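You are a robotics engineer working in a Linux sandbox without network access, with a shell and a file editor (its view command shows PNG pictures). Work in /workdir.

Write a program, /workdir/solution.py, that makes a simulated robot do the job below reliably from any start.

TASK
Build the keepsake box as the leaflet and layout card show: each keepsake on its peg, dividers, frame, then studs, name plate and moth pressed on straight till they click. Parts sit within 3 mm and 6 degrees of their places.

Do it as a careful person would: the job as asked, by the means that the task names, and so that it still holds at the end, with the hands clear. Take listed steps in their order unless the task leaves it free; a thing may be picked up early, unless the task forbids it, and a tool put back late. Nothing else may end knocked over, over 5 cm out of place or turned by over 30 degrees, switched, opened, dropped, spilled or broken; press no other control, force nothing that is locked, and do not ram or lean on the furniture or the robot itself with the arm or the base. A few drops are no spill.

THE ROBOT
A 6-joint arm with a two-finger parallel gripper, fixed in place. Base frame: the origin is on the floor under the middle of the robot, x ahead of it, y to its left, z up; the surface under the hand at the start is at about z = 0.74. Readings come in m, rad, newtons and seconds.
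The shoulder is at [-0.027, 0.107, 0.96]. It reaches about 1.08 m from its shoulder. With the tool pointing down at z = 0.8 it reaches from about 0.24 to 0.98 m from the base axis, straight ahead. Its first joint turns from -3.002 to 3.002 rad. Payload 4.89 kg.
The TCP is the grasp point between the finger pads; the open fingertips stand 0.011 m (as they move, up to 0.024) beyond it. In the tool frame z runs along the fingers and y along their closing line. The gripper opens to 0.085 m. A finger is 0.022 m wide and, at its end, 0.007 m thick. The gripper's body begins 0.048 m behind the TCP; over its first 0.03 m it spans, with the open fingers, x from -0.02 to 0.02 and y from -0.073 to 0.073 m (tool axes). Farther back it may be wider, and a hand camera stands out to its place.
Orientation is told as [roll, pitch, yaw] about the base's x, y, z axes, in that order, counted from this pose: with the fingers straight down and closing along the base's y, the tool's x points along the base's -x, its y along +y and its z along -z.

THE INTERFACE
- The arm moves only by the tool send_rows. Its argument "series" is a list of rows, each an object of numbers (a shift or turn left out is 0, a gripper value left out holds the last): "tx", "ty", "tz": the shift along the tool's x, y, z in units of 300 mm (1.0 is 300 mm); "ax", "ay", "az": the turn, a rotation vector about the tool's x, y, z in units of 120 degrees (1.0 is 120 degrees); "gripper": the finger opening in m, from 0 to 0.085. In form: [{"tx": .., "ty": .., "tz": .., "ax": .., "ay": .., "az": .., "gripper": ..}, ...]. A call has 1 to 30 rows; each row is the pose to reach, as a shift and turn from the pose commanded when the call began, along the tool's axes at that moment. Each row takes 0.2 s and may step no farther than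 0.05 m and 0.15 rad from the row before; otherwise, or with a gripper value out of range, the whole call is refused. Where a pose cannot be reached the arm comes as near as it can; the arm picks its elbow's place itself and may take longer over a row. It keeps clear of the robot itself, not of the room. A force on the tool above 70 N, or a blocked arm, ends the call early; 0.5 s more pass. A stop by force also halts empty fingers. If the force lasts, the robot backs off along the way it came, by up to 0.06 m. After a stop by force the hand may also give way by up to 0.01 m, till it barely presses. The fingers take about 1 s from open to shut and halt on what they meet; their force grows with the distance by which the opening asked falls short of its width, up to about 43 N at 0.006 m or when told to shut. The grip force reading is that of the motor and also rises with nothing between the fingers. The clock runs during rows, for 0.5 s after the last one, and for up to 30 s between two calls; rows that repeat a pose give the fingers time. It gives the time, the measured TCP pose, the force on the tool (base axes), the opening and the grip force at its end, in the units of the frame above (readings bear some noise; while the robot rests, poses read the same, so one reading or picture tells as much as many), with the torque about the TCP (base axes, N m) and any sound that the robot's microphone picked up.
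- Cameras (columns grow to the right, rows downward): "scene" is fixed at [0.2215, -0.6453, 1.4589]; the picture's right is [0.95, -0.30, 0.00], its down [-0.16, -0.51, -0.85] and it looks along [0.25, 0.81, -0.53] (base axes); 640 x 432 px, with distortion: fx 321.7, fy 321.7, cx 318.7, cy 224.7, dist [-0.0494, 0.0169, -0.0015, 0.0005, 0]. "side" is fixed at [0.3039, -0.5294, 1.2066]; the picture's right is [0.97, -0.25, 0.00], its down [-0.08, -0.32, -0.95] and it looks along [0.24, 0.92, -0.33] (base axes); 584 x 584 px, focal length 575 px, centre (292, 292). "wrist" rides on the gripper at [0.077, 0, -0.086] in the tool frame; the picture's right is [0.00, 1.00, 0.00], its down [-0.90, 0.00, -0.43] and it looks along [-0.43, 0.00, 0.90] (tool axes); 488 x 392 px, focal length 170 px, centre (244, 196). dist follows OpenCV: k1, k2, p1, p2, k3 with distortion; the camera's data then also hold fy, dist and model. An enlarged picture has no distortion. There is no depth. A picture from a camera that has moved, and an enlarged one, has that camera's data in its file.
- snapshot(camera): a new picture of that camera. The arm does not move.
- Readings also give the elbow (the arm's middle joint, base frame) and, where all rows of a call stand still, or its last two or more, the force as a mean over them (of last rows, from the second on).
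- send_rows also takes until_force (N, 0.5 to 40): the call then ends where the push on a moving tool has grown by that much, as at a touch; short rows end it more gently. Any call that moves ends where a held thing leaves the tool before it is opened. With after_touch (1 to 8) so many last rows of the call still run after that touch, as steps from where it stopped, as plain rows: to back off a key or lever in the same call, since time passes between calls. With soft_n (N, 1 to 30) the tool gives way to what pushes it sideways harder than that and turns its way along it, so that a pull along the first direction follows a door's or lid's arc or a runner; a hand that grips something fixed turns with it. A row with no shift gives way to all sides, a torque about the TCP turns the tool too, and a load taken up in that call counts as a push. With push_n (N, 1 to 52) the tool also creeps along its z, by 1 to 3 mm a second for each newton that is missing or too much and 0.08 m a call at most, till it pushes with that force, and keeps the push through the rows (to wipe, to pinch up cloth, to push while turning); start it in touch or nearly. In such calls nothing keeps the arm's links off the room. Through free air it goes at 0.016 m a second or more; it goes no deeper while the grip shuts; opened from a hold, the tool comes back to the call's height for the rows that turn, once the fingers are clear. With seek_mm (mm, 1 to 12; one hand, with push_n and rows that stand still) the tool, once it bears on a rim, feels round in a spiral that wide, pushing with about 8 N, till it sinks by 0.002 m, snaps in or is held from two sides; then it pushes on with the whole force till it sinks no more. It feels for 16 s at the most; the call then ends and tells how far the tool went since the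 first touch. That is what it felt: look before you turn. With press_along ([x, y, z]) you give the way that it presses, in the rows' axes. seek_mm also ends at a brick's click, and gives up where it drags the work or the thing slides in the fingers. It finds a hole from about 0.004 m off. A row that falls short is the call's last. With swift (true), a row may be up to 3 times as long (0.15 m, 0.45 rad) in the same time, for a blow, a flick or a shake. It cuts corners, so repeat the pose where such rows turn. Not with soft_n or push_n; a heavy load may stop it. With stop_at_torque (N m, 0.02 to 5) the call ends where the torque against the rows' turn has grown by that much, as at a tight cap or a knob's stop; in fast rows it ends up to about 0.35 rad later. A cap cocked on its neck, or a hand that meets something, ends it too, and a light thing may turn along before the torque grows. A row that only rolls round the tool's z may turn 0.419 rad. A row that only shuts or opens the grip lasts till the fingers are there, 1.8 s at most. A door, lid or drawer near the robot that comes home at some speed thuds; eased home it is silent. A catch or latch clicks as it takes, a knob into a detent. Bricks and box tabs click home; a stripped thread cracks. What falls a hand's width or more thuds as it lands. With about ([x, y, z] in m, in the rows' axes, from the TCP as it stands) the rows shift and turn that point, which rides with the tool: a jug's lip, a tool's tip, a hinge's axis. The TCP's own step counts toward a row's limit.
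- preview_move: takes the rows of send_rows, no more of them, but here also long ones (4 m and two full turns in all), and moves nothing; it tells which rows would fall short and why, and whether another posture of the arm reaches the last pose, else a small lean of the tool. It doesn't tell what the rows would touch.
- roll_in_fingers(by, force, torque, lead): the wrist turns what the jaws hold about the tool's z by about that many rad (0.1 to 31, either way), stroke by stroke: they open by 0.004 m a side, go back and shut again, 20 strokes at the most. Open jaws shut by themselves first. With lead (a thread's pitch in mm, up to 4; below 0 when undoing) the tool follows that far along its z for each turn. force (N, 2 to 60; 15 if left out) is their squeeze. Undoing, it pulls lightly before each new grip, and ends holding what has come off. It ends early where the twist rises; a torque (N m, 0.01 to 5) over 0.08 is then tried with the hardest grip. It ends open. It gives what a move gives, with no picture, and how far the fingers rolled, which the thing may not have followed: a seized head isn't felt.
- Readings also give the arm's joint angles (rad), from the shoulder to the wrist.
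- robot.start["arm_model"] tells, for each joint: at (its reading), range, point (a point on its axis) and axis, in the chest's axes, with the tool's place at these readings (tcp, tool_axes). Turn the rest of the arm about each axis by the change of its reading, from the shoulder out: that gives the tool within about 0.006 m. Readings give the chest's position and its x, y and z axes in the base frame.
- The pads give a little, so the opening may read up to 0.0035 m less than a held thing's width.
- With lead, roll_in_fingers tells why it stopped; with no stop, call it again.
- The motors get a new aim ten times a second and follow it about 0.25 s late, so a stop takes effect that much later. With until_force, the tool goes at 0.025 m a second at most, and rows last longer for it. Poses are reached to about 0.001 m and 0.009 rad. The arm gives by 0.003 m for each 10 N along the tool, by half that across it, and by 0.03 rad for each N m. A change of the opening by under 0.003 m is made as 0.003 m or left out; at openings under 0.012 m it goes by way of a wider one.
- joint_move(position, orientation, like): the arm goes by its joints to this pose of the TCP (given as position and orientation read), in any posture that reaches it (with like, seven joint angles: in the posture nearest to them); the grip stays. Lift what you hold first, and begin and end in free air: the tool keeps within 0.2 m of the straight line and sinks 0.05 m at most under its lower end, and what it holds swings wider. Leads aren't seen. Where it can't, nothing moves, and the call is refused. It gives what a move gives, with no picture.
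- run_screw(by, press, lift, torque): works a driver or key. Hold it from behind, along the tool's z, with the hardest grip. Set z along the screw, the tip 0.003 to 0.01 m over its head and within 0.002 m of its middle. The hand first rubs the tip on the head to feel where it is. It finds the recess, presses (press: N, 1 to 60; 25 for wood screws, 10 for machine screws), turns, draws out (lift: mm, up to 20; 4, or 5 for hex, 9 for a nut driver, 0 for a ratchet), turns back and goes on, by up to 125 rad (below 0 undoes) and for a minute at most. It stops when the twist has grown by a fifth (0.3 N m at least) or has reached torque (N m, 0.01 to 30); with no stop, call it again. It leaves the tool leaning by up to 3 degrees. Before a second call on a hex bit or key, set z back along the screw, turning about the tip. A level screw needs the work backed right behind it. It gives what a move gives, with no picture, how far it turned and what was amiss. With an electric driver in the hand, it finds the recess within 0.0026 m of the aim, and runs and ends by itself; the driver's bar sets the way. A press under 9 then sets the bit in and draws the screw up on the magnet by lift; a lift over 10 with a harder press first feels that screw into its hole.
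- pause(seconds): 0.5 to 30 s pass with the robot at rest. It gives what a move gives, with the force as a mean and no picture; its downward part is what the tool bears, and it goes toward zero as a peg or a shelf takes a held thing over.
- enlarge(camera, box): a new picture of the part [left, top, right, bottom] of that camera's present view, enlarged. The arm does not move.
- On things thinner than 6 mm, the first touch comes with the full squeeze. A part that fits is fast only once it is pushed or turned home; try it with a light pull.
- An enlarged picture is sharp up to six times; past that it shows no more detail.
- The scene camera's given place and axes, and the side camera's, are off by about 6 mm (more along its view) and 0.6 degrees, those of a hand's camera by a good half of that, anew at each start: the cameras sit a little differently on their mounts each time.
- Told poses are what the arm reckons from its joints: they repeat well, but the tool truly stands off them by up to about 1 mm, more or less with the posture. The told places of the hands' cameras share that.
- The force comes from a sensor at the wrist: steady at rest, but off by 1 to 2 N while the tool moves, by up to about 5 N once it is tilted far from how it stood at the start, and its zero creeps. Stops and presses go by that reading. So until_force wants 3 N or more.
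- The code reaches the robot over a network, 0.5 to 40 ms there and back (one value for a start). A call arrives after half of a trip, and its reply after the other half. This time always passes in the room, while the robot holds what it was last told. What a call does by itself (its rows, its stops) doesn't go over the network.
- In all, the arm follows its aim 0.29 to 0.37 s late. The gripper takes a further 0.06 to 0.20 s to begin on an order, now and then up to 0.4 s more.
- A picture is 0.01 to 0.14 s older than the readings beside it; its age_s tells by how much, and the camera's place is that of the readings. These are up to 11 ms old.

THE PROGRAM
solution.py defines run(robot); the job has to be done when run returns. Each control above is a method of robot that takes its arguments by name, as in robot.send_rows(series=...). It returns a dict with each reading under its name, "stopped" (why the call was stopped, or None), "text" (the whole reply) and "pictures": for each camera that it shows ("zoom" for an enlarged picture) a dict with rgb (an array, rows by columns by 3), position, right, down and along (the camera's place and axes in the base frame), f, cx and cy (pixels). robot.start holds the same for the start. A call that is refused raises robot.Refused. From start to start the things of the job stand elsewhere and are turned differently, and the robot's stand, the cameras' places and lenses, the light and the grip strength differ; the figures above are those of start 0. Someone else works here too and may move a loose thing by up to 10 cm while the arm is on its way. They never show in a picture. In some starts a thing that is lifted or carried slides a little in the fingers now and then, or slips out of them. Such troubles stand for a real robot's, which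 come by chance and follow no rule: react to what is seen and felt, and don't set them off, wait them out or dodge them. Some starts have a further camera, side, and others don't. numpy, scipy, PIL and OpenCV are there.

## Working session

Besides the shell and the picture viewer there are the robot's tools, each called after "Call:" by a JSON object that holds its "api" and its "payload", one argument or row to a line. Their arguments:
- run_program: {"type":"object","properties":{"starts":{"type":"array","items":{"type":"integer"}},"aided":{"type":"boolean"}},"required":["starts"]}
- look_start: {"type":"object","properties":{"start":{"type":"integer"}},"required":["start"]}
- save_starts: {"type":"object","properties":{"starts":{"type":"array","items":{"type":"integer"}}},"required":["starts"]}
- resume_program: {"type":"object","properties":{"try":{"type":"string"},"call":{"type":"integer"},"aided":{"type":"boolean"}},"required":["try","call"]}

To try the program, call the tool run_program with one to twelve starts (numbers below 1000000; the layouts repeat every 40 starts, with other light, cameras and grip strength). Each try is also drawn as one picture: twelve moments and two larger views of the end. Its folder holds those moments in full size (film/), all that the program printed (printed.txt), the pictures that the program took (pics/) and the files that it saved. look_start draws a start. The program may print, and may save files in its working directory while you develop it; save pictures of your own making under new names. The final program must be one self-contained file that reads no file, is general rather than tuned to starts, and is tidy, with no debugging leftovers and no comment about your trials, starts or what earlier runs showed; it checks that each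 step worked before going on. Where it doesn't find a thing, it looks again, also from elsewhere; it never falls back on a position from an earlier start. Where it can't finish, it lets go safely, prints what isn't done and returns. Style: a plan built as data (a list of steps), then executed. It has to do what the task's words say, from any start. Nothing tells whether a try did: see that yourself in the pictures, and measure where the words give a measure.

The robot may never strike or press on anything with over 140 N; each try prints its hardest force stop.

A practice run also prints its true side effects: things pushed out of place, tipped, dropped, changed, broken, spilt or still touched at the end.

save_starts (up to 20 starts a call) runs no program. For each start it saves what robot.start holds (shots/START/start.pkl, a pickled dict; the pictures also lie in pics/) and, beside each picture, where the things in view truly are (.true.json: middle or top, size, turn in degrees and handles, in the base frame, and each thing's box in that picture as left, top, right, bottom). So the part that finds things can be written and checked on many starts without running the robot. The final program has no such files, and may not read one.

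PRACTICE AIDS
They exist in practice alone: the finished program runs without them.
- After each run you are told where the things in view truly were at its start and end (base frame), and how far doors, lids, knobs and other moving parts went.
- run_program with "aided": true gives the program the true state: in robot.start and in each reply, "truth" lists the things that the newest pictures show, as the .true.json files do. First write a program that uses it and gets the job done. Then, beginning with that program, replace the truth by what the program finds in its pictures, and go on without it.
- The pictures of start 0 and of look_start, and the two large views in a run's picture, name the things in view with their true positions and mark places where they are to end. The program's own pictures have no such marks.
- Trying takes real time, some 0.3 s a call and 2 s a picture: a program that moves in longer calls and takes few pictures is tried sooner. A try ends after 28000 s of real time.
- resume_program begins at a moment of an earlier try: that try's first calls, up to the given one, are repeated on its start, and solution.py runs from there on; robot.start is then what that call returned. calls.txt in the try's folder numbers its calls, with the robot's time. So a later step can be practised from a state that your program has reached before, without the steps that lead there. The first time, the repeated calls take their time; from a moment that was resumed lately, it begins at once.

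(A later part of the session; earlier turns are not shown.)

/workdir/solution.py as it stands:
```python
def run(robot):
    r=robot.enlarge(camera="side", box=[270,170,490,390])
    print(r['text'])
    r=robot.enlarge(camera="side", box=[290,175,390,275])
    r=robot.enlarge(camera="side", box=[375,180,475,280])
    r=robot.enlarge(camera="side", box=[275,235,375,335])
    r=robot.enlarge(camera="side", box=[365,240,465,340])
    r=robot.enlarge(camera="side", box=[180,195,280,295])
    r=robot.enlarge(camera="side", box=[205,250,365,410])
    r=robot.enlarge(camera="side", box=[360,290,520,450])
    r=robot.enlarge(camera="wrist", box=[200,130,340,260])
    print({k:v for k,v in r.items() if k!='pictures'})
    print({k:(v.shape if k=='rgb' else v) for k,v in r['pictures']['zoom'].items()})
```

View /workdir/pics/s0.png

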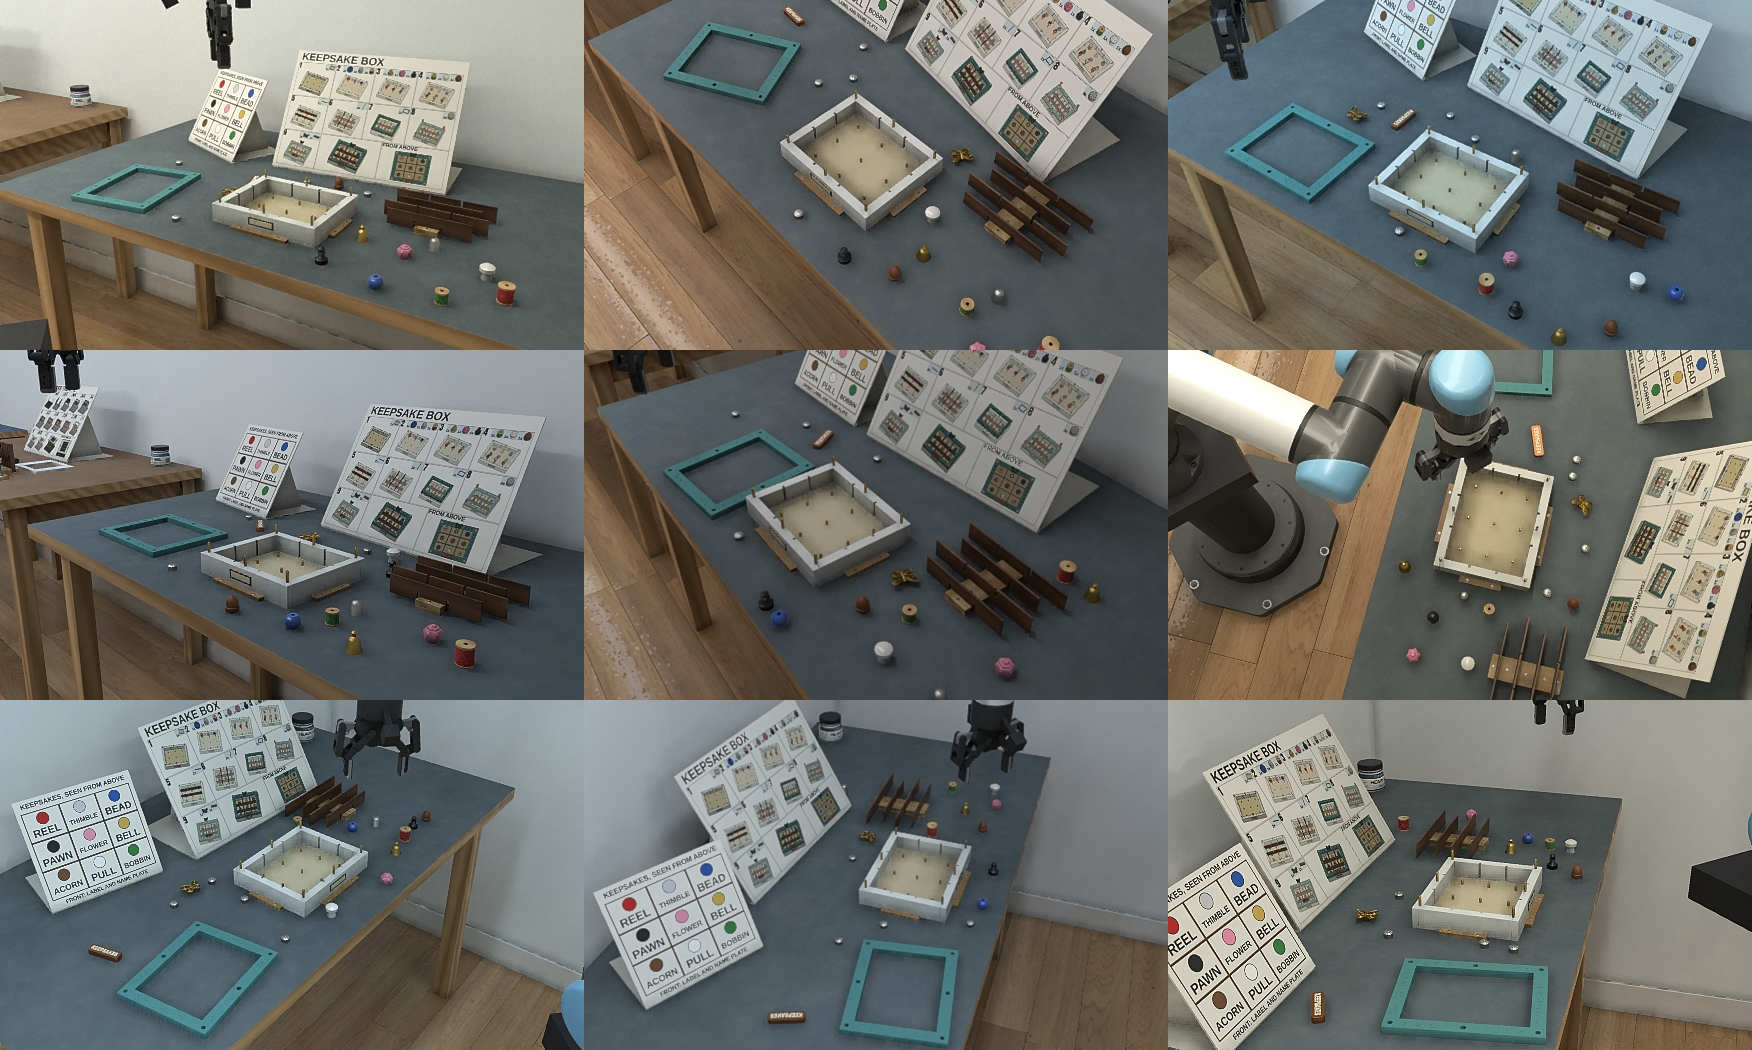

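View /workdir/pics/w.png

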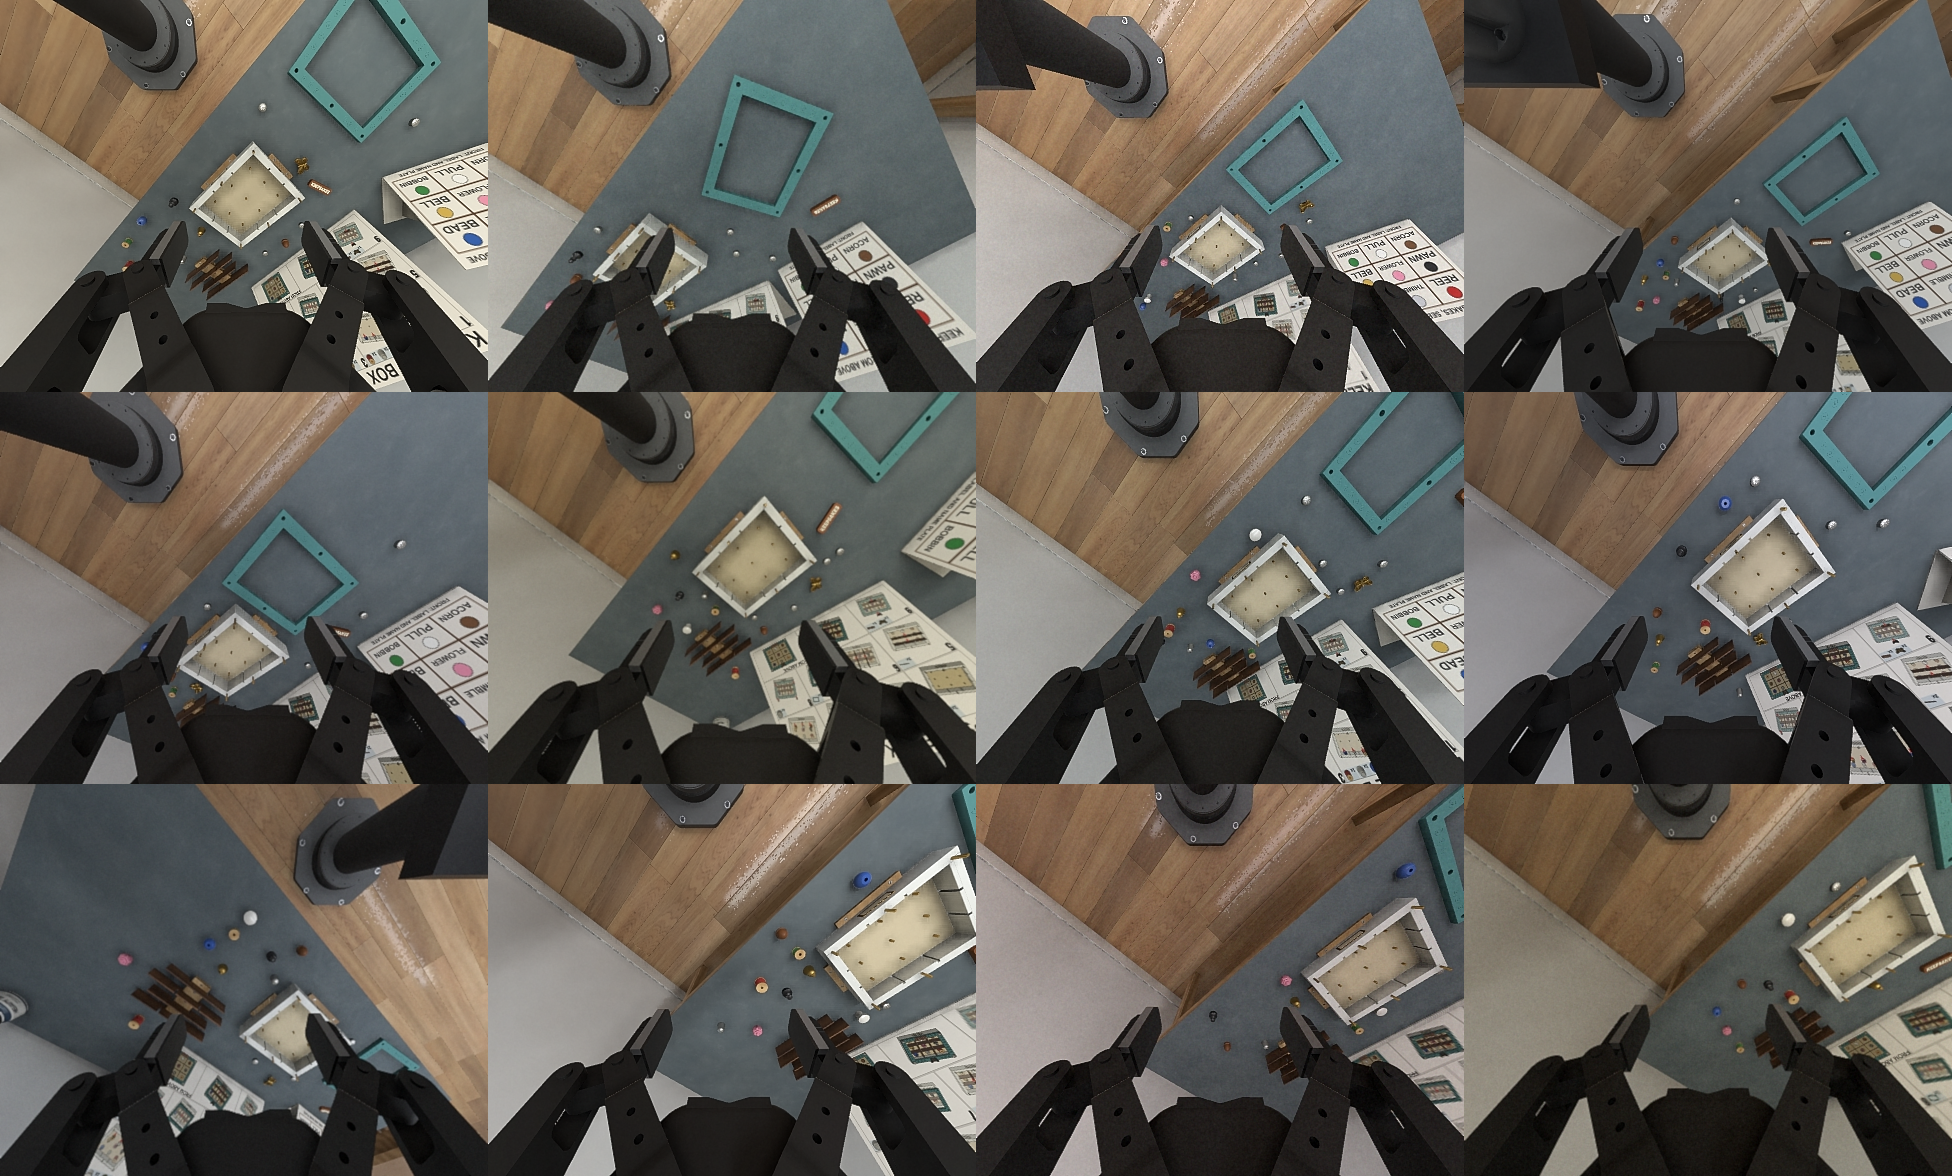

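View /workdir/pics/s1.png

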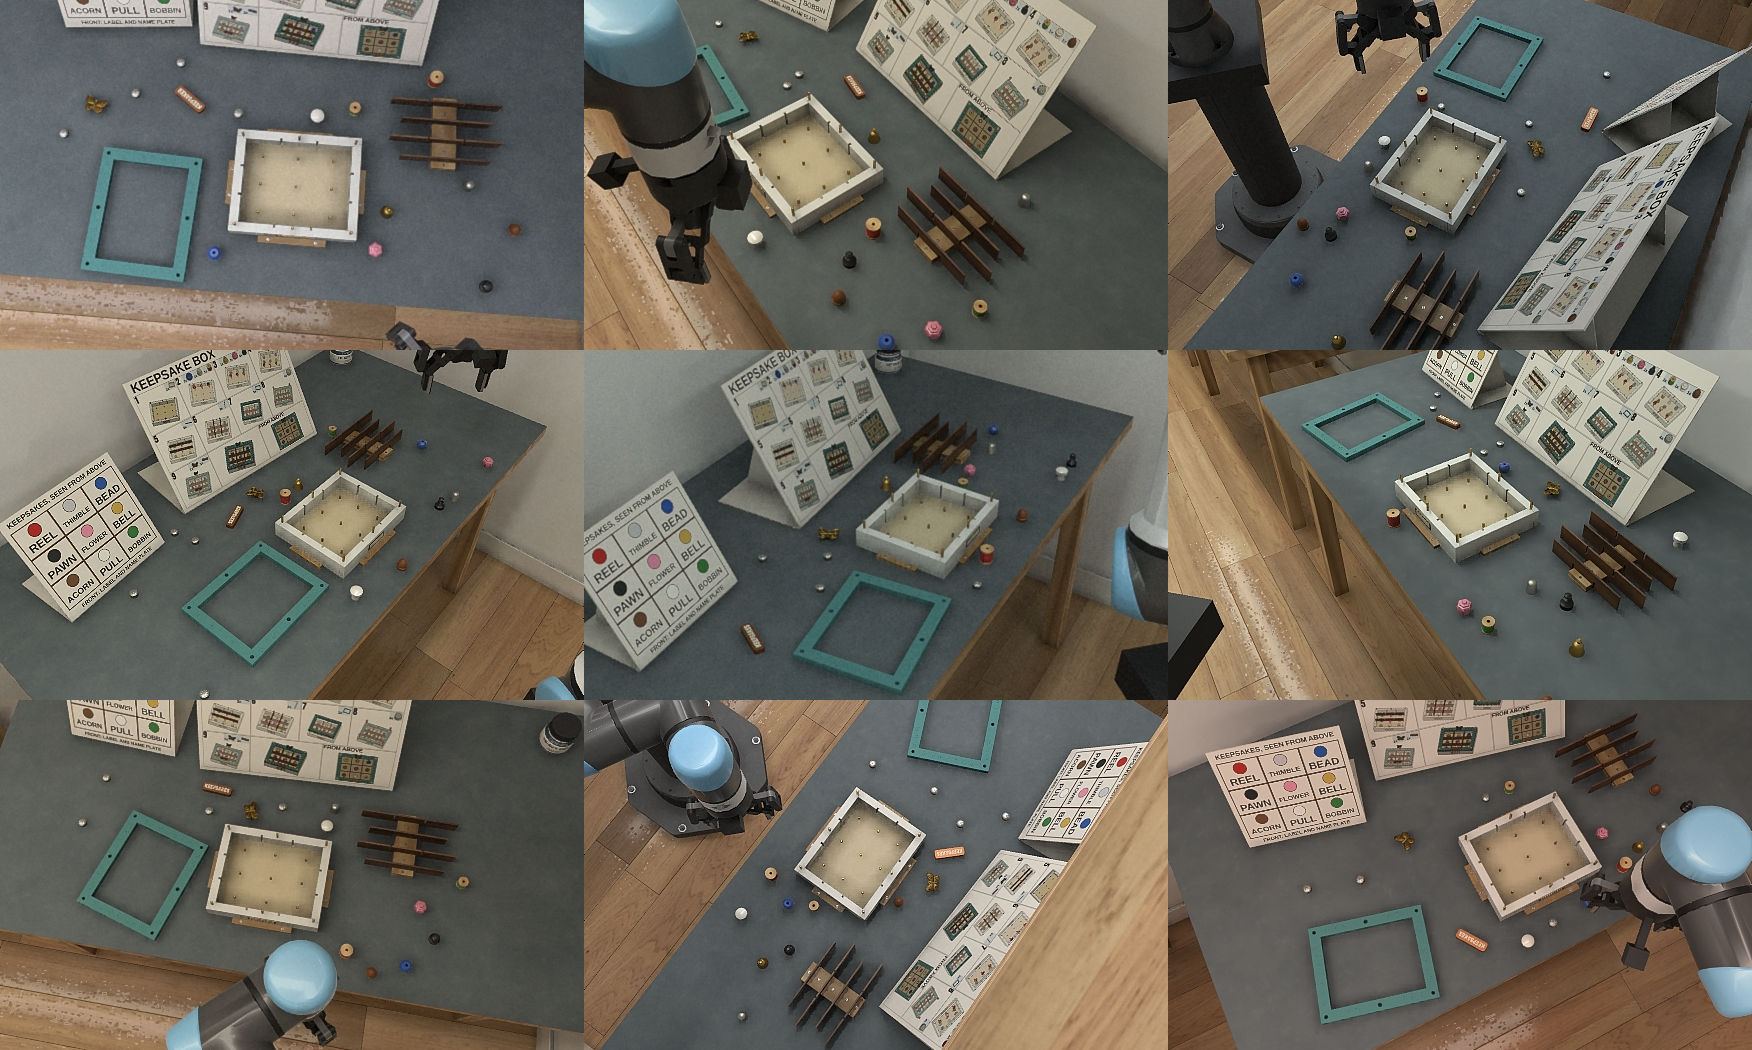

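```bash
cd /workdir; python3 -c "
import json,numpy as np
for i in range(20):
    T={}
    L=[]
    for c in ['scene','side','wrist']:
        for t in json.load(open('shots/%d/pics/000_%s.true.json'%(i,c)))['things']:
            T[(t['name'],tuple(t['centre']))]=t
    D=[t for t in T.values() if 'divider' in t['name']]
    c=np.mean([t['centre'] for t in D],0)
    F=[t for t in T.values() if 'frame' in t['name']]
    R=[np.hypot(*t['centre'][:2]) for t in T.values()]
    print(i,len(T),'div',c.round(3),D[0]['yaw'],[d['name'][0] for d in sorted(D,key=lambda t:np.hypot(*t['centre'][:2]))],'frame',[(f['centre'],f['yaw']) for f in F],'r',round(min(R),2),round(max(R),2),set(t['name'] for t in T.values())-{'long divider','short divider','red thread reel','silver thimble','blue melon bead','chess pawn','clay flower','brass bell','wooden acorn','china drawer pull','green thread bobbin','face frame','corner stud'}, max(t['tilt'] for t in T.values()))
"
```

```text
0 16 div [0.818 0.377 0.76 ] -45.0 ['s', 'l', 's', 'l'] frame [([0.27, 0.699, 0.746], 54.0)] r 0.63 0.95 set() 0
1 16 div [0.889 0.235 0.76 ] -45.0 ['s', 'l', 's', 'l'] frame [([0.347, 0.595, 0.746], -18.0)] r 0.62 0.97 set() 0
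2 16 div [0.853 0.412 0.76 ] -45.0 ['s', 'l', 's', 'l'] frame [([0.325, 0.681, 0.746], -47.0)] r 0.63 1.0 set() 0
3 16 div [0.889 0.306 0.76 ] -45.0 ['s', 'l', 's', 'l'] frame [([0.356, 0.638, 0.746], 135.0)] r 0.6 0.99 set() 0
4 16 div [0.853 0.412 0.76 ] -45.0 ['s', 'l', 's', 'l'] frame [([0.385, 0.642, 0.746], 51.0)] r 0.63 1.09 set() 0
5 16 div [0.747 0.376 0.76 ] -45.0 ['s', 'l', 's', 'l'] frame [([0.168, 0.707, 0.746], 145.0)] r 0.54 0.97 set() 0
6 16 div [0.924 0.341 0.76 ] -45.0 ['s', 'l', 's', 'l'] frame [([0.371, 0.656, 0.746], 143.0)] r 0.65 1.03 set() 0
7 16 div [0.818 0.376 0.76 ] -45.0 ['s', 'l', 's', 'l'] frame [([0.28, 0.653, 0.746], -36.0)] r 0.57 1.06 set() 0
8 16 div [ 0.412 -0.641  0.76 ] -135.0 ['s', 'l', 's', 'l'] frame [([0.683, -0.117, 0.746], -36.0)] r 0.48 0.9 set() 0
9 16 div [0.889 0.376 0.76 ] -45.0 ['s', 'l', 's', 'l'] frame [([0.396, 0.632, 0.746], -46.0)] r 0.65 1.01 set() 0
10 16 div [0.888 0.306 0.76 ] -45.0 ['s', 'l', 's', 'l'] frame [([0.381, 0.547, 0.746], -138.0)] r 0.6 1.02 set() 0
11 16 div [0.853 0.342 0.76 ] -45.0 ['s', 'l', 's', 'l'] frame [([0.317, 0.58, 0.746], -52.0)] r 0.61 1.05 set() 0
12 16 div [0.782 0.341 0.76 ] -45.0 ['s', 'l', 's', 'l'] frame [([0.225, 0.637, 0.746], -43.0)] r 0.54 0.95 set() 0
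13 16 div [0.853 0.27  0.76 ] -45.0 ['s', 'l', 's', 'l'] frame [([0.403, 0.558, 0.746], -44.0)] r 0.53 0.97 set() 0
14 16 div [0.853 0.2   0.76 ] -45.0 ['s', 'l', 's', 'l'] frame [([0.344, 0.46, 0.746], -37.0)] r 0.52 0.92 set() 0
15 16 div [0.747 0.376 0.76 ] -45.0 ['s', 'l', 's', 'l'] frame [([0.186, 0.722, 0.746], 55.0)] r 0.54 0.99 set() 0
16 16 div [0.924 0.271 0.76 ] -45.0 ['s', 'l', 's', 'l'] frame [([0.448, 0.53, 0.746], -151.0)] r 0.63 1.01 set() 0
17 16 div [0.818 0.376 0.76 ] -45.0 ['s', 'l', 's', 'l'] frame [([0.273, 0.739, 0.746], 158.0)] r 0.63 1.02 set() 0
18 16 div [0.782 0.412 0.76 ] -45.0 ['s', 'l', 's', 'l'] frame [([0.217, 0.733, 0.746], 121.0)] r 0.58 0.96 set() 0
19 16 div [0.782 0.412 0.76 ] -45.0 ['s', 'l', 's', 'l'] frame [([0.245, 0.713, 0.746], 135.0)] r 0.59 1.0 set() 0
```

```bash
mkdir -p /workdir/dev; cd /workdir; cat > dev/base0.py <<'E'
import numpy as np, time, pickle
from scipy.spatial.transform import Rotation as Rot
DOWN=np.diag([-1.,1.,-1.])
def toolR(yaw,tilt=0.):
    return Rot.from_euler('z',yaw).as_matrix()@Rot.from_euler('y',-tilt).as_matrix()@DOWN
class Arm:
    def __init__(s,robot):
        s.r=robot; s.take(robot.start); s.log=[]
    def take(s,r):
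        s.last=r; s.p=np.array(r['position']); s.R=Rot.from_euler('xyz',r['orientation']).as_matrix()@DOWN
        s.f=np.array(r['ft_force']); s.gap=r['finger_gap']; return r
    def rows(s,p,R,step=0.04,rstep=0.14,grip=None):
        d=s.R.T@(np.array(p)-s.p); w=Rot.from_matrix(s.R.T@R).as_rotvec()
        n=int(max(1,np.ceil(np.linalg.norm(d)/step),np.ceil(np.linalg.norm(w)/rstep)))
        out=[]
        for i in range(1,n+1):
            a=d*i/n/0.3; b=w*i/n/np.radians(120)
            row=dict(tx=a[0],ty=a[1],tz=a[2],ax=b[0],ay=b[1],az=b[2])
            if grip is not None: row['gripper']=grip
            out.append({k:float(v) for k,v in row.items()})
        return out
    def move(s,p,R=None,step=0.04,grip=None,hold=0,**kw):
        R=s.R if R is None else R
        while True:
            rows=s.rows(p,R,step,grip=grip); rows+=[rows[-1]]*hold
            r=s.take(s.r.send_rows(series=rows[:30],**kw))
            if len(rows)<=30 or r['stopped']: return r
    def grip(s,g,n=1):
        return s.take(s.r.send_rows(series=[dict(gripper=g)]*n))
    def brief(s,tag=''):
        r=s.last
        print(tag,'t',r['time_s'],'p',r['position'],'o',r['orientation'],'F',r['ft_force'],'T',r['ft_torque'],'gap',r['finger_gap'],r['grasp_force'],r['stopped'],[l for l in r['text'].split('\n') if l.split(':')[0] not in ('time_s','position','orientation','ft_force','ft_torque','finger_gap','grasp_force','joint angles','elbow','chest position','chest axes')])
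    def zoom(s,pt,k=3.):
        c=s.p+s.R@np.array([0.077,0,-0.086]); A=s.R@np.array([[0,1,0],[-0.903,0,-0.43],[-0.43,0,0.903]]).T
        q=A.T@(np.array(pt)-c); u=244+169.5*q[0]/q[2]; v=196+169.5*q[1]/q[2]
        w=244/k;h=196/k; u=np.clip(u,w,488-w); v=np.clip(v,h,392-h)
        r=s.r.enlarge(camera='wrist',box=[float(u-w),float(v-h),float(u+w),float(v+h)])
        return r
E
cat dev/base0.py - > solution.py <<'E'
def run(robot):
    a=Arm(robot)
    t=time.time()
    y=np.radians(45)
    box=np.array([0.555,0.46,0.74]); fw=np.array([np.cos(y),np.sin(y),0]); lf=np.array([-fw[1],fw[0],0])
    r=a.move(box+[0,0,0.2]+0.02*fw,toolR(y,-0.2)); a.brief(); print(r.keys(), time.time()-t)
    for k,(off,h) in enumerate([((0,0),0.2),((0,0.3),0.2),((0,-0.3),0.2),((0.05,0),0.1)]):
        t=time.time()
        r=a.move(box+[0,0,h]+off[0]*fw+off[1]*lf,toolR(y,-0.2)); a.brief(); print(time.time()-t)
        t=time.time()
        r=robot.snapshot(camera='wrist'); print(time.time()-t,[(x['name'],x['centre'],x['size'],x['yaw']) for x in r['truth']])
        t=time.time()
        r=a.zoom(box+off[1]*lf,1.5 if k==3 else 2); print(time.time()-t,[(x['name']) for x in r['truth']])
        print({k:(v.shape if k=='rgb' else v) for k,v in r['pictures']['zoom'].items()})
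E
```

```text
(no output)
```

Call:
{"api": "run_program", "payload": {
  "starts": [0],
  "aided": true
}}

```text
start 0: the program ran to its end; ended at 12 s after 13 calls; force stops 0; side effects: none; picture: runs/003_start0/film.png
truly, at the start (base frame, m): long divider middle [0.805, 0.364, 0.76], turned -45.0 degrees; short divider middle [0.781, 0.34, 0.76], turned -45.0 degrees; long divider middle [0.855, 0.414, 0.76], turned -45.0 degrees; short divider middle [0.83, 0.389, 0.76], turned -45.0 degrees; red thread reel middle [0.786, 0.106, 0.754], turned -2.0 degrees; silver thimble middle [0.763, 0.28, 0.752], turned -10.0 degrees; blue melon bead middle [0.617, 0.189, 0.75], turned 100.0 degrees; chess pawn middle [0.56, 0.285, 0.755], turned -172.0 degrees; clay flower middle [0.701, 0.268, 0.751], turned -169.0 degrees; brass bell middle [0.656, 0.348, 0.754], turned -34.0 degrees; wooden acorn middle [0.696, 0.596, 0.754], turned -41.0 degrees; china drawer pull middle [0.796, 0.171, 0.752], turned -158.0 degrees; green thread bobbin middle [0.694, 0.126, 0.75], turned -178.0 degrees; face frame middle [0.27, 0.699, 0.746], turned 54.0 degrees; corner stud middle [0.366, 0.842, 0.745], turned 40.0 degrees; corner stud middle [0.741, 0.538, 0.745], turned 121.0 degrees
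truly, at the end (base frame, m): long divider middle [0.805, 0.364, 0.76], turned -45.0 degrees; short divider middle [0.781, 0.34, 0.76], turned -45.0 degrees; long divider middle [0.855, 0.414, 0.76], turned -45.0 degrees; short divider middle [0.83, 0.389, 0.76], turned -45.0 degrees; red thread reel middle [0.786, 0.106, 0.754], turned -2.0 degrees; silver thimble middle [0.763, 0.28, 0.752], turned -10.0 degrees; blue melon bead middle [0.617, 0.189, 0.75], turned 100.0 degrees; chess pawn middle [0.56, 0.285, 0.755], turned -172.0 degrees; clay flower middle [0.701, 0.268, 0.751], turned -169.0 degrees; brass bell middle [0.656, 0.348, 0.754], turned -34.0 degrees; wooden acorn middle [0.696, 0.596, 0.754], turned -41.0 degrees; china drawer pull middle [0.796, 0.171, 0.752], turned -158.0 degrees; green thread bobbin middle [0.694, 0.126, 0.75], turned -178.0 degrees; face frame middle [0.27, 0.699, 0.746], turned 54.0 degrees; corner stud middle [0.366, 0.842, 0.745], turned 40.0 degrees; corner stud middle [0.636, 0.637, 0.745], turned -133.0 degrees
d', [0.636, 0.637, 0.745], [0.016, 0.016, 0.011], -133.0)]
0.35739564895629883 ['long divider', 'short divider', 'long divider', 'short divider', 'red thread reel', 'silver thimble', 'blue melon bead', 'chess pawn', 'clay flower', 'brass bell', 'wooden acorn', 'china drawer pull', 'green thread bobbin', 'face frame', 'corner stud', 'corner stud']
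{'position': array([0.7262, 0.2073, 1.0402]), 'right': array([-0.7053,  0.7089,  0.0023]), 'down': array([0.6881, 0.6838, 0.2423]), 'along': array([ 0.1702,  0.1725, -0.9702]), 'f': 339.0, 'cx': 244.4, 'cy': 214.2, 'age_s': 0.034, 'rgb': (392, 488, 3)}
 t 11.7 p [0.5898, 0.4942, 0.8394] o [-0.001, 0.201, 0.784] F [0.5, -0.9, -0.4] T [0.11, 0.08, 0.0] gap 0.0853 0.0 None ["joints allow a turn about the tool's z of: [3.142, -2.793]"]
1.079235315322876
0.6184914112091064 [('long divider', [0.805, 0.364, 0.76], [0.199, 0.003, 0.031], -45.0), ('short divider', [0.781, 0.34, 0.76], [0.159, 0.003, 0.031], -45.0), ('long divider', [0.855, 0.414, 0.76], [0.199, 0.003, 0.031], -45.0), ('short divider', [0.83, 0.389, 0.76], [0.159, 0.003, 0.031], -45.0), ('red thread reel', [0.786, 0.106, 0.754], [0.024, 0.024, 0.028], -2.0), ('silver thimble', [0.763, 0.28, 0.752], [0.02, 0.02, 0.023], -10.0), ('blue melon bead', [0.617, 0.189, 0.75], [0.024, 0.024, 0.02], 100.0), ('chess pawn', [0.56, 0.285, 0.755], [0.022, 0.022, 0.029], -172.0), ('clay flower', [0.701, 0.268, 0.751], [0.024, 0.024, 0.023], -169.0), ('brass bell', [0.656, 0.348, 0.754], [0.024, 0.024, 0.028], -34.0), ('wooden acorn', [0.696, 0.596, 0.754], [0.022, 0.022, 0.027], -41.0), ('china drawer pull', [0.796, 0.171, 0.752], [0.024, 0.024, 0.025], -158.0), ('green thread bobbin', [0.694, 0.126, 0.75], [0.02, 0.02, 0.021], -178.0), ('face frame', [0.27, 0.699, 0.746], [0.222, 0.182, 0.012], 54.0), ('corner stud', [0.366, 0.842, 0.745], [0.016, 0.016, 0.011], 40.0), ('corner stud', [0.636, 0.637, 0.745], [0.016, 0.016, 0.011], -133.0)]
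0.3651719093322754 ['long divider', 'short divider', 'long divider', 'short divider', 'red thread reel', 'silver thimble', 'blue melon bead', 'chess pawn', 'clay flower', 'brass bell', 'wooden acorn', 'china drawer pull', 'green thread bobbin', 'face frame', 'corner stud', 'corner stud']
{'position': array([0.5483, 0.4535, 0.9397]), 'right': array([-0.7055,  0.7087, -0.0014]), 'down': array([0.6874, 0.6849, 0.2418]), 'along': array([ 0.1724,  0.1696, -0.9703]), 'f': 254.2, 'cx': 243.4, 'cy': 246.4, 'age_s': 0.022, 'rgb': (392, 488, 3)}
```

```bash
cd /workdir; cut -c1-300 runs/003_start0/printed.txt | grep -v divider | head -20; ls runs/003_start0/pics | grep png | tr '\n' ' '; cat > dev/mont.py <<'E'
import sys,cv2,numpy as np,glob
def mont(ims,cols,out,scale=1):
    h=max(i.shape[0] for i in ims); w=max(i.shape[1] for i in ims)
    ims=[cv2.copyMakeBorder(i,0,h-i.shape[0],0,w-i.shape[1],cv2.BORDER_CONSTANT) for i in ims]
    while len(ims)%cols: ims.append(np.zeros_like(ims[0]))
    m=np.vstack([np.hstack(ims[i:i+cols]) for i in range(0,len(ims),cols)])
    if scale!=1: m=cv2.resize(m,None,fx=scale,fy=scale,interpolation=cv2.INTER_AREA if scale<1 else cv2.INTER_CUBIC)
    cv2.imwrite(out,m)
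if __name__=='__main__':
    cols=int(sys.argv[1]); sc=float(sys.argv[2]); ims=[]
    for f in sys.argv[3:]:
        i=cv2.imread(f); cv2.putText(i,f.split('/')[-1][:-4],(3,14),0,0.5,(0,255,255),1); ims.append(i)
    mont(ims,cols,'/workdir/pics/m.png',sc)
E
python3 dev/mont.py 4 1 $(ls runs/003_start0/pics/*.png | grep -v 000_)
```

```text
 t 1.9 p [0.5689, 0.4739, 0.9399] o [0.0, 0.197, 0.782] F [-0.2, -0.3, 0.2] T [0.02, -0.03, 0.02] gap 0.0853 0.2 None ["joints allow a turn about the tool's z of: [3.142, -2.793]"]
dict_keys(['stopped', 'text', 'time_s', 'position', 'orientation', 'ft_force', 'ft_torque', 'finger_gap', 'grasp_force', 'joint angles', 'elbow', "joints allow a turn about the tool's z of", 'chest position', 'chest axes', 'truth', 'pictures']) 0.894179105758667
 t 2.8 p [0.5549, 0.4597, 0.9403] o [-0.004, 0.201, 0.789] F [0.4, -0.6, 0.5] T [0.08, 0.07, -0.01] gap 0.0853 0.0 None ["joints allow a turn about the tool's z of: [3.142, -2.793]"]
0.3927905559539795
{'position': array([0.5136, 0.4192, 1.041 ]), 'right': array([-0.7088,  0.7053, -0.0038]), 'down': array([0.684 , 0.6887, 0.2409]), 'along': array([ 0.1725,  0.1682, -0.9705]), 'f': 339.0, 'cx': 243.0, 'cy': 213.2, 'age_s': 0.04, 'rgb': (392, 488, 3)}
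 t 5.3 p [0.3434, 0.673, 0.9411] o [0.003, 0.202, 0.784] F [0.2, -0.5, -0.4] T [0.05, 0.03, -0.01] gap 0.0853 0.1 None ["joints allow a turn about the tool's z of: [2.793, -3.142]"]
0.9462385177612305
{'position': array([0.3024, 0.6323, 1.0418]), 'right': array([-0.7056,  0.7086,  0.0031]), 'down': array([0.6887, 0.6847, 0.2387]), 'along': array([ 0.1669,  0.1706, -0.9711]), 'f': 339.0, 'cx': 245.0, 'cy': 214.6, 'age_s': 0.037, 'rgb': (392, 488, 3)}
 t 9.2 p [0.7675, 0.248, 0.9397] o [0.003, 0.199, 0.784] F [0.9, -0.5, -0.3] T [0.04, 0.14, -0.01] gap 0.0853 0.1 None ["joints allow a turn about the tool's z of: [3.491, -2.443]"]
1.5438332557678223
{'position': array([0.7262, 0.2073, 1.0402]), 'right': array([-0.7053,  0.7089,  0.0023]), 'down': array([0.6881, 0.6838, 0.2423]), 'along': array([ 0.1702,  0.1725, -0.9702]), 'f': 339.0, 'cx': 244.4, 'cy': 214.2, 'age_s': 0.034, 'rgb': (392, 488, 3)}
 t 11.7 p [0.5898, 0.4942, 0.8394] o [-0.001, 0.201, 0.784] F [0.5, -0.9, -0.4] T [0.11, 0.08, 0.0] gap 0.0853 0.0 None ["joints allow a turn about the tool's z of: [3.142, -2.793]"]
1.079235315322876
{'position': array([0.5483, 0.4535, 0.9397]), 'right': array([-0.7055,  0.7087, -0.0014]), 'down': array([0.6874, 0.6849, 0.2418]), 'along': array([ 0.1724,  0.1696, -0.9703]), 'f': 254.2, 'cx': 243.4, 'cy': 246.4, 'age_s': 0.022, 'rgb': (392, 488, 3)}
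000_scene.png 000_side.png 000_wrist.png 003_wrist.png 004_zoom.png 007_wrist.png 008_zoom.png 010_wrist.png 011_zoom.png 014_wrist.png 015_zoom.png 
```

View /workdir/pics/m.png

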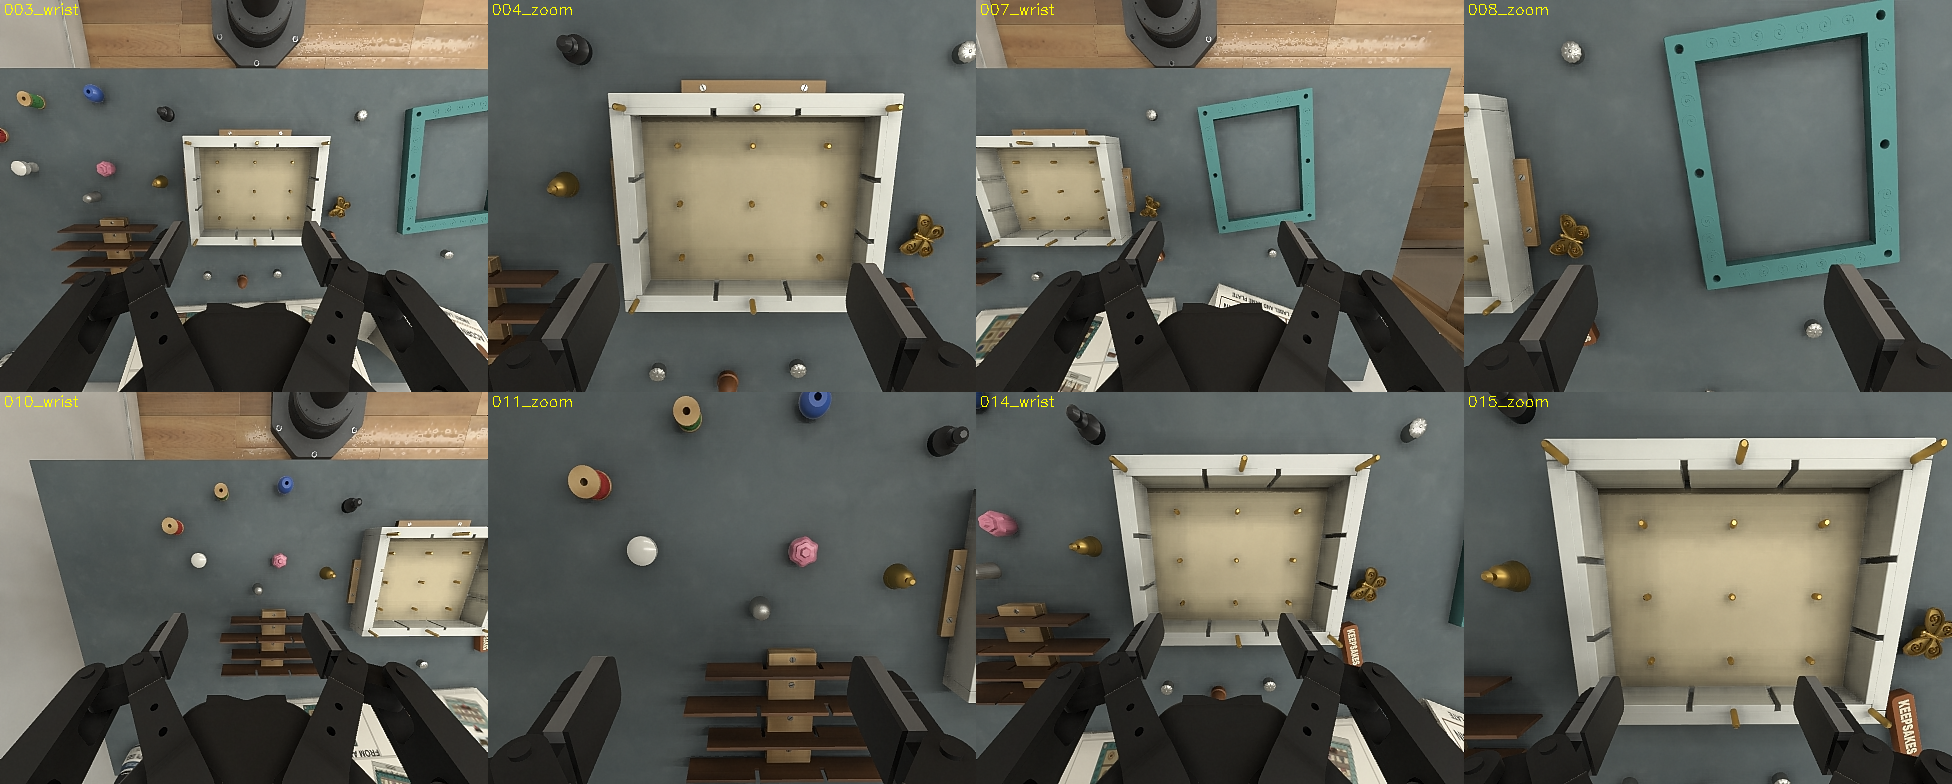

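```bash
cd /workdir; cat dev/base0.py - > solution.py <<'E'
def run(robot):
    a=Arm(robot)
    y=np.radians(45)
    box=np.array([0.555,0.46,0.74]); fw=np.array([np.cos(y),np.sin(y),0]); lf=np.array([-fw[1],fw[0],0])
    def cam_over(pt,yaw,h,tilt=0):
        R=toolR(yaw,tilt); return np.array([pt[0],pt[1],0.74+h])-R@np.array([0.077,0,-0.086]),R
    def shot(tag,pt,k):
        r=a.zoom(pt,k); out.append((tag,dict(r['pictures']['zoom']),{k:v for k,v in a.last.items() if k not in('pictures','truth')}))
    out=[]
    for yy in [0,90,180,90,0,-90,0]:
        r=a.move(box+[0,0,0.15],toolR(y+np.radians(yy),0),hold=2); a.brief()
        shot('boxA%d'%yy,box,1.3)
    print(type(r['pictures']),list(r['pictures']))
    for yy in [0,-90]:
        a.move(*cam_over(box,y+np.radians(yy),0.2,-0.3),hold=2); shot('boxB%d'%yy,box,1.5)
        for u in (-1,1):
            for v in (-1,1): shot('boxC%d'%yy,box+fw*0.055*u+lf*0.065*v+[0,0,0.02],3.2)
    T={t['name']:np.array(t['centre']) for t in robot.start['truth']}
    T['corner stud']=np.array([0.366,0.842,0.745])
    T['moth']=np.array([0.465,0.585,0.745]);T['plate']=np.array([0.52,0.645,0.745])
    for n,p in T.items():
        if 'divider' in n: continue
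        h=0.2 if 'frame' in n else 0.16
        yy=y if np.hypot(p[0]-0.06,p[1])<0.83 else y+np.pi/2
        a.move(*cam_over(p,yy,h),hold=2); shot(n+' top',p,1.5 if 'frame' in n else 3 if n in('moth','plate') else 6)
    p=np.array([0.818,0.377,0.76])
    a.move(*cam_over(p-0.03*fw,y,0.2),hold=2); shot('rack',p,1.7)
    a.move(*cam_over(p-0.15*fw,y,0.17),hold=2); shot('rack2',p,2.5)
    a.move(*cam_over(p+0.02*lf,y-np.pi/2,0.18),hold=2); shot('rack3',p,1.7)
    a.move([0.5,0.4,1.05],toolR(y))
    for n,p in T.items():
        c=robot.start['pictures']['side']; q=p-c['position']; u=c['cx']+c['f']*(q@c['right'])/(q@c['along']); v=c['cy']+c['f']*(q@c['down'])/(q@c['along'])
        r=robot.enlarge(camera='side',box=[u-48,v-48,u+48,v+48]); out.append((n+' side',dict(r['pictures']['zoom']),None))
    pickle.dump(out,open('geo.pkl','wb'))
    print('.'*1500)
E
```

```text
(no output)
```

Call:
{"api": "run_program", "payload": {
  "starts": [0],
  "aided": true
}}

```text
start 0: the program ran to its end; ended at 75 s after 74 calls; force stops 0; side effects: none; picture: runs/004_start0/film.png
truly, at the start (base frame, m): long divider middle [0.805, 0.364, 0.76], turned -45.0 degrees; short divider middle [0.781, 0.34, 0.76], turned -45.0 degrees; long divider middle [0.855, 0.414, 0.76], turned -45.0 degrees; short divider middle [0.83, 0.389, 0.76], turned -45.0 degrees; red thread reel middle [0.786, 0.106, 0.754], turned -2.0 degrees; silver thimble middle [0.763, 0.28, 0.752], turned -10.0 degrees; blue melon bead middle [0.617, 0.189, 0.75], turned 100.0 degrees; chess pawn middle [0.56, 0.285, 0.755], turned -172.0 degrees; clay flower middle [0.701, 0.268, 0.751], turned -169.0 degrees; brass bell middle [0.656, 0.348, 0.754], turned -34.0 degrees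; wooden acorn middle [0.696, 0.596, 0.754], turned -41.0 degrees; china drawer pull middle [0.796, 0.171, 0.752], turned -158.0 degrees; green thread bobbin middle [0.694, 0.126, 0.75], turned -178.0 degrees; face frame middle [0.27, 0.699, 0.746], turned 54.0 degrees; corner stud middle [0.366, 0.842, 0.745], turned 40.0 degrees; corner stud middle [0.741, 0.538, 0.745], turned 121.0 degrees
truly, at the end (base frame, m): long divider middle [0.805, 0.364, 0.76], turned -45.0 degrees; short divider middle [0.781, 0.34, 0.76], turned -45.0 degrees; long divider middle [0.855, 0.414, 0.76], turned -45.0 degrees; short divider middle [0.83, 0.389, 0.76], turned -45.0 degrees; red thread reel middle [0.786, 0.106, 0.754], turned -2.0 degrees; silver thimble middle [0.763, 0.28, 0.752], turned -10.0 degrees; blue melon bead middle [0.617, 0.189, 0.75], turned 100.0 degrees; chess pawn middle [0.56, 0.285, 0.755], turned -172.0 degrees; clay flower middle [0.701, 0.268, 0.751], turned -169.0 degrees; brass bell middle [0.656, 0.348, 0.754], turned -34.0 degrees; wooden acorn middle [0.696, 0.596, 0.754], turned -41.0 degrees; china drawer pull middle [0.796, 0.171, 0.752], turned -158.0 degrees; green thread bobbin middle [0.694, 0.126, 0.75], turned -178.0 degrees; face frame middle [0.27, 0.699, 0.746], turned 54.0 degrees; corner stud middle [0.366, 0.842, 0.745], turned 40.0 degrees; corner stud middle [0.741, 0.538, 0.745], turned 121.0 degrees
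 shoulder); short by 0.002 m and 0.175 rad)', "joints allow a turn about the tool's z of: [6.109, 0.0]"]
 t 11.9 p [0.5547, 0.4601, 0.8901] o [0.0, 0.002, 2.353] F [-0.3, -0.2, -0.2] T [0.02, -0.04, 0.0] gap 0.0853 0.1 None ['mean force: [-0.2, -0.24, 0.06]', "joints allow a turn about the tool's z of: [4.712, -1.222]"]
 t 15.4 p [0.5555, 0.4598, 0.8894] o [-0.002, 0.002, 0.787] F [-0.2, 0.0, -0.4] T [0.0, -0.04, 0.02] gap 0.0853 0.0 None ['mean force: [-0.22, 0.04, -0.19]', "joints allow a turn about the tool's z of: [3.142, -2.793]"]
 t 18.9 p [0.5547, 0.46, 0.8906] o [0.0, -0.005, -0.785] F [-0.1, -0.3, -0.7] T [0.04, -0.02, 0.0] gap 0.0853 0.0 None ['mean force: [-0.02, -0.23, -0.45]', "joints allow a turn about the tool's z of: [1.571, -4.363]"]
 t 22.4 p [0.5548, 0.4602, 0.8899] o [0.002, -0.005, 0.785] F [-0.2, -0.4, 0.7] T [0.06, -0.04, 0.0] gap 0.0853 0.0 None ['mean force: [-0.11, -0.22, 0.21]', "joints allow a turn about the tool's z of: [3.142, -2.793]"]
<class 'dict'> []
.........................................................................................................................................................................................................................................................................................................................................................................................................................................................................................................................................................................................................................................................................................................................................................................................................................................................................................................................................................................................................................................................................................................................................................................................................................................................................................................................................................................................................................................................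...................................................................................................
```

```bash
cd /workdir; python3 -c "
import pickle,cv2,sys
sys.path.insert(0,'dev')
from mont import mont
G=pickle.load(open('runs/004_start0/geo.pkl','rb'))
print([(i,g[0]) for i,g in enumerate(G)])
def I(g):
    i=cv2.cvtColor(g[1]['rgb'],cv2.COLOR_RGB2BGR); cv2.putText(i,g[0],(3,14),0,0.5,(0,255,255),1); return i
mont([I(g) for g in G if 'top' in g[0] or 'rack' in g[0]],4,'pics/m.png')
mont([I(g)[100:484,100:484] for g in G if 'side' in g[0]],5,'pics/m2.png')
mont([I(g) for g in G[8:12]],2,'pics/m3.png')
"
```

```text
[(0, 'boxA0'), (1, 'boxA90'), (2, 'boxA180'), (3, 'boxA90'), (4, 'boxA0'), (5, 'boxA-90'), (6, 'boxA0'), (7, 'boxB0'), (8, 'boxC0'), (9, 'boxC0'), (10, 'boxC0'), (11, 'boxC0'), (12, 'boxB-90'), (13, 'boxC-90'), (14, 'boxC-90'), (15, 'boxC-90'), (16, 'boxC-90'), (17, 'red thread reel top'), (18, 'silver thimble top'), (19, 'blue melon bead top'), (20, 'chess pawn top'), (21, 'clay flower top'), (22, 'brass bell top'), (23, 'wooden acorn top'), (24, 'china drawer pull top'), (25, 'green thread bobbin top'), (26, 'face frame top'), (27, 'corner stud top'), (28, 'moth top'), (29, 'plate top'), (30, 'rack'), (31, 'rack2'), (32, 'rack3'), (33, 'long divider side'), (34, 'short divider side'), (35, 'red thread reel side'), (36, 'silver thimble side'), (37, 'blue melon bead side'), (38, 'chess pawn side'), (39, 'clay flower side'), (40, 'brass bell side'), (41, 'wooden acorn side'), (42, 'china drawer pull side'), (43, 'green thread bobbin side'), (44, 'face frame side'), (45, 'corner stud side'), (46, 'moth side'), (47, 'plate side')]
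```

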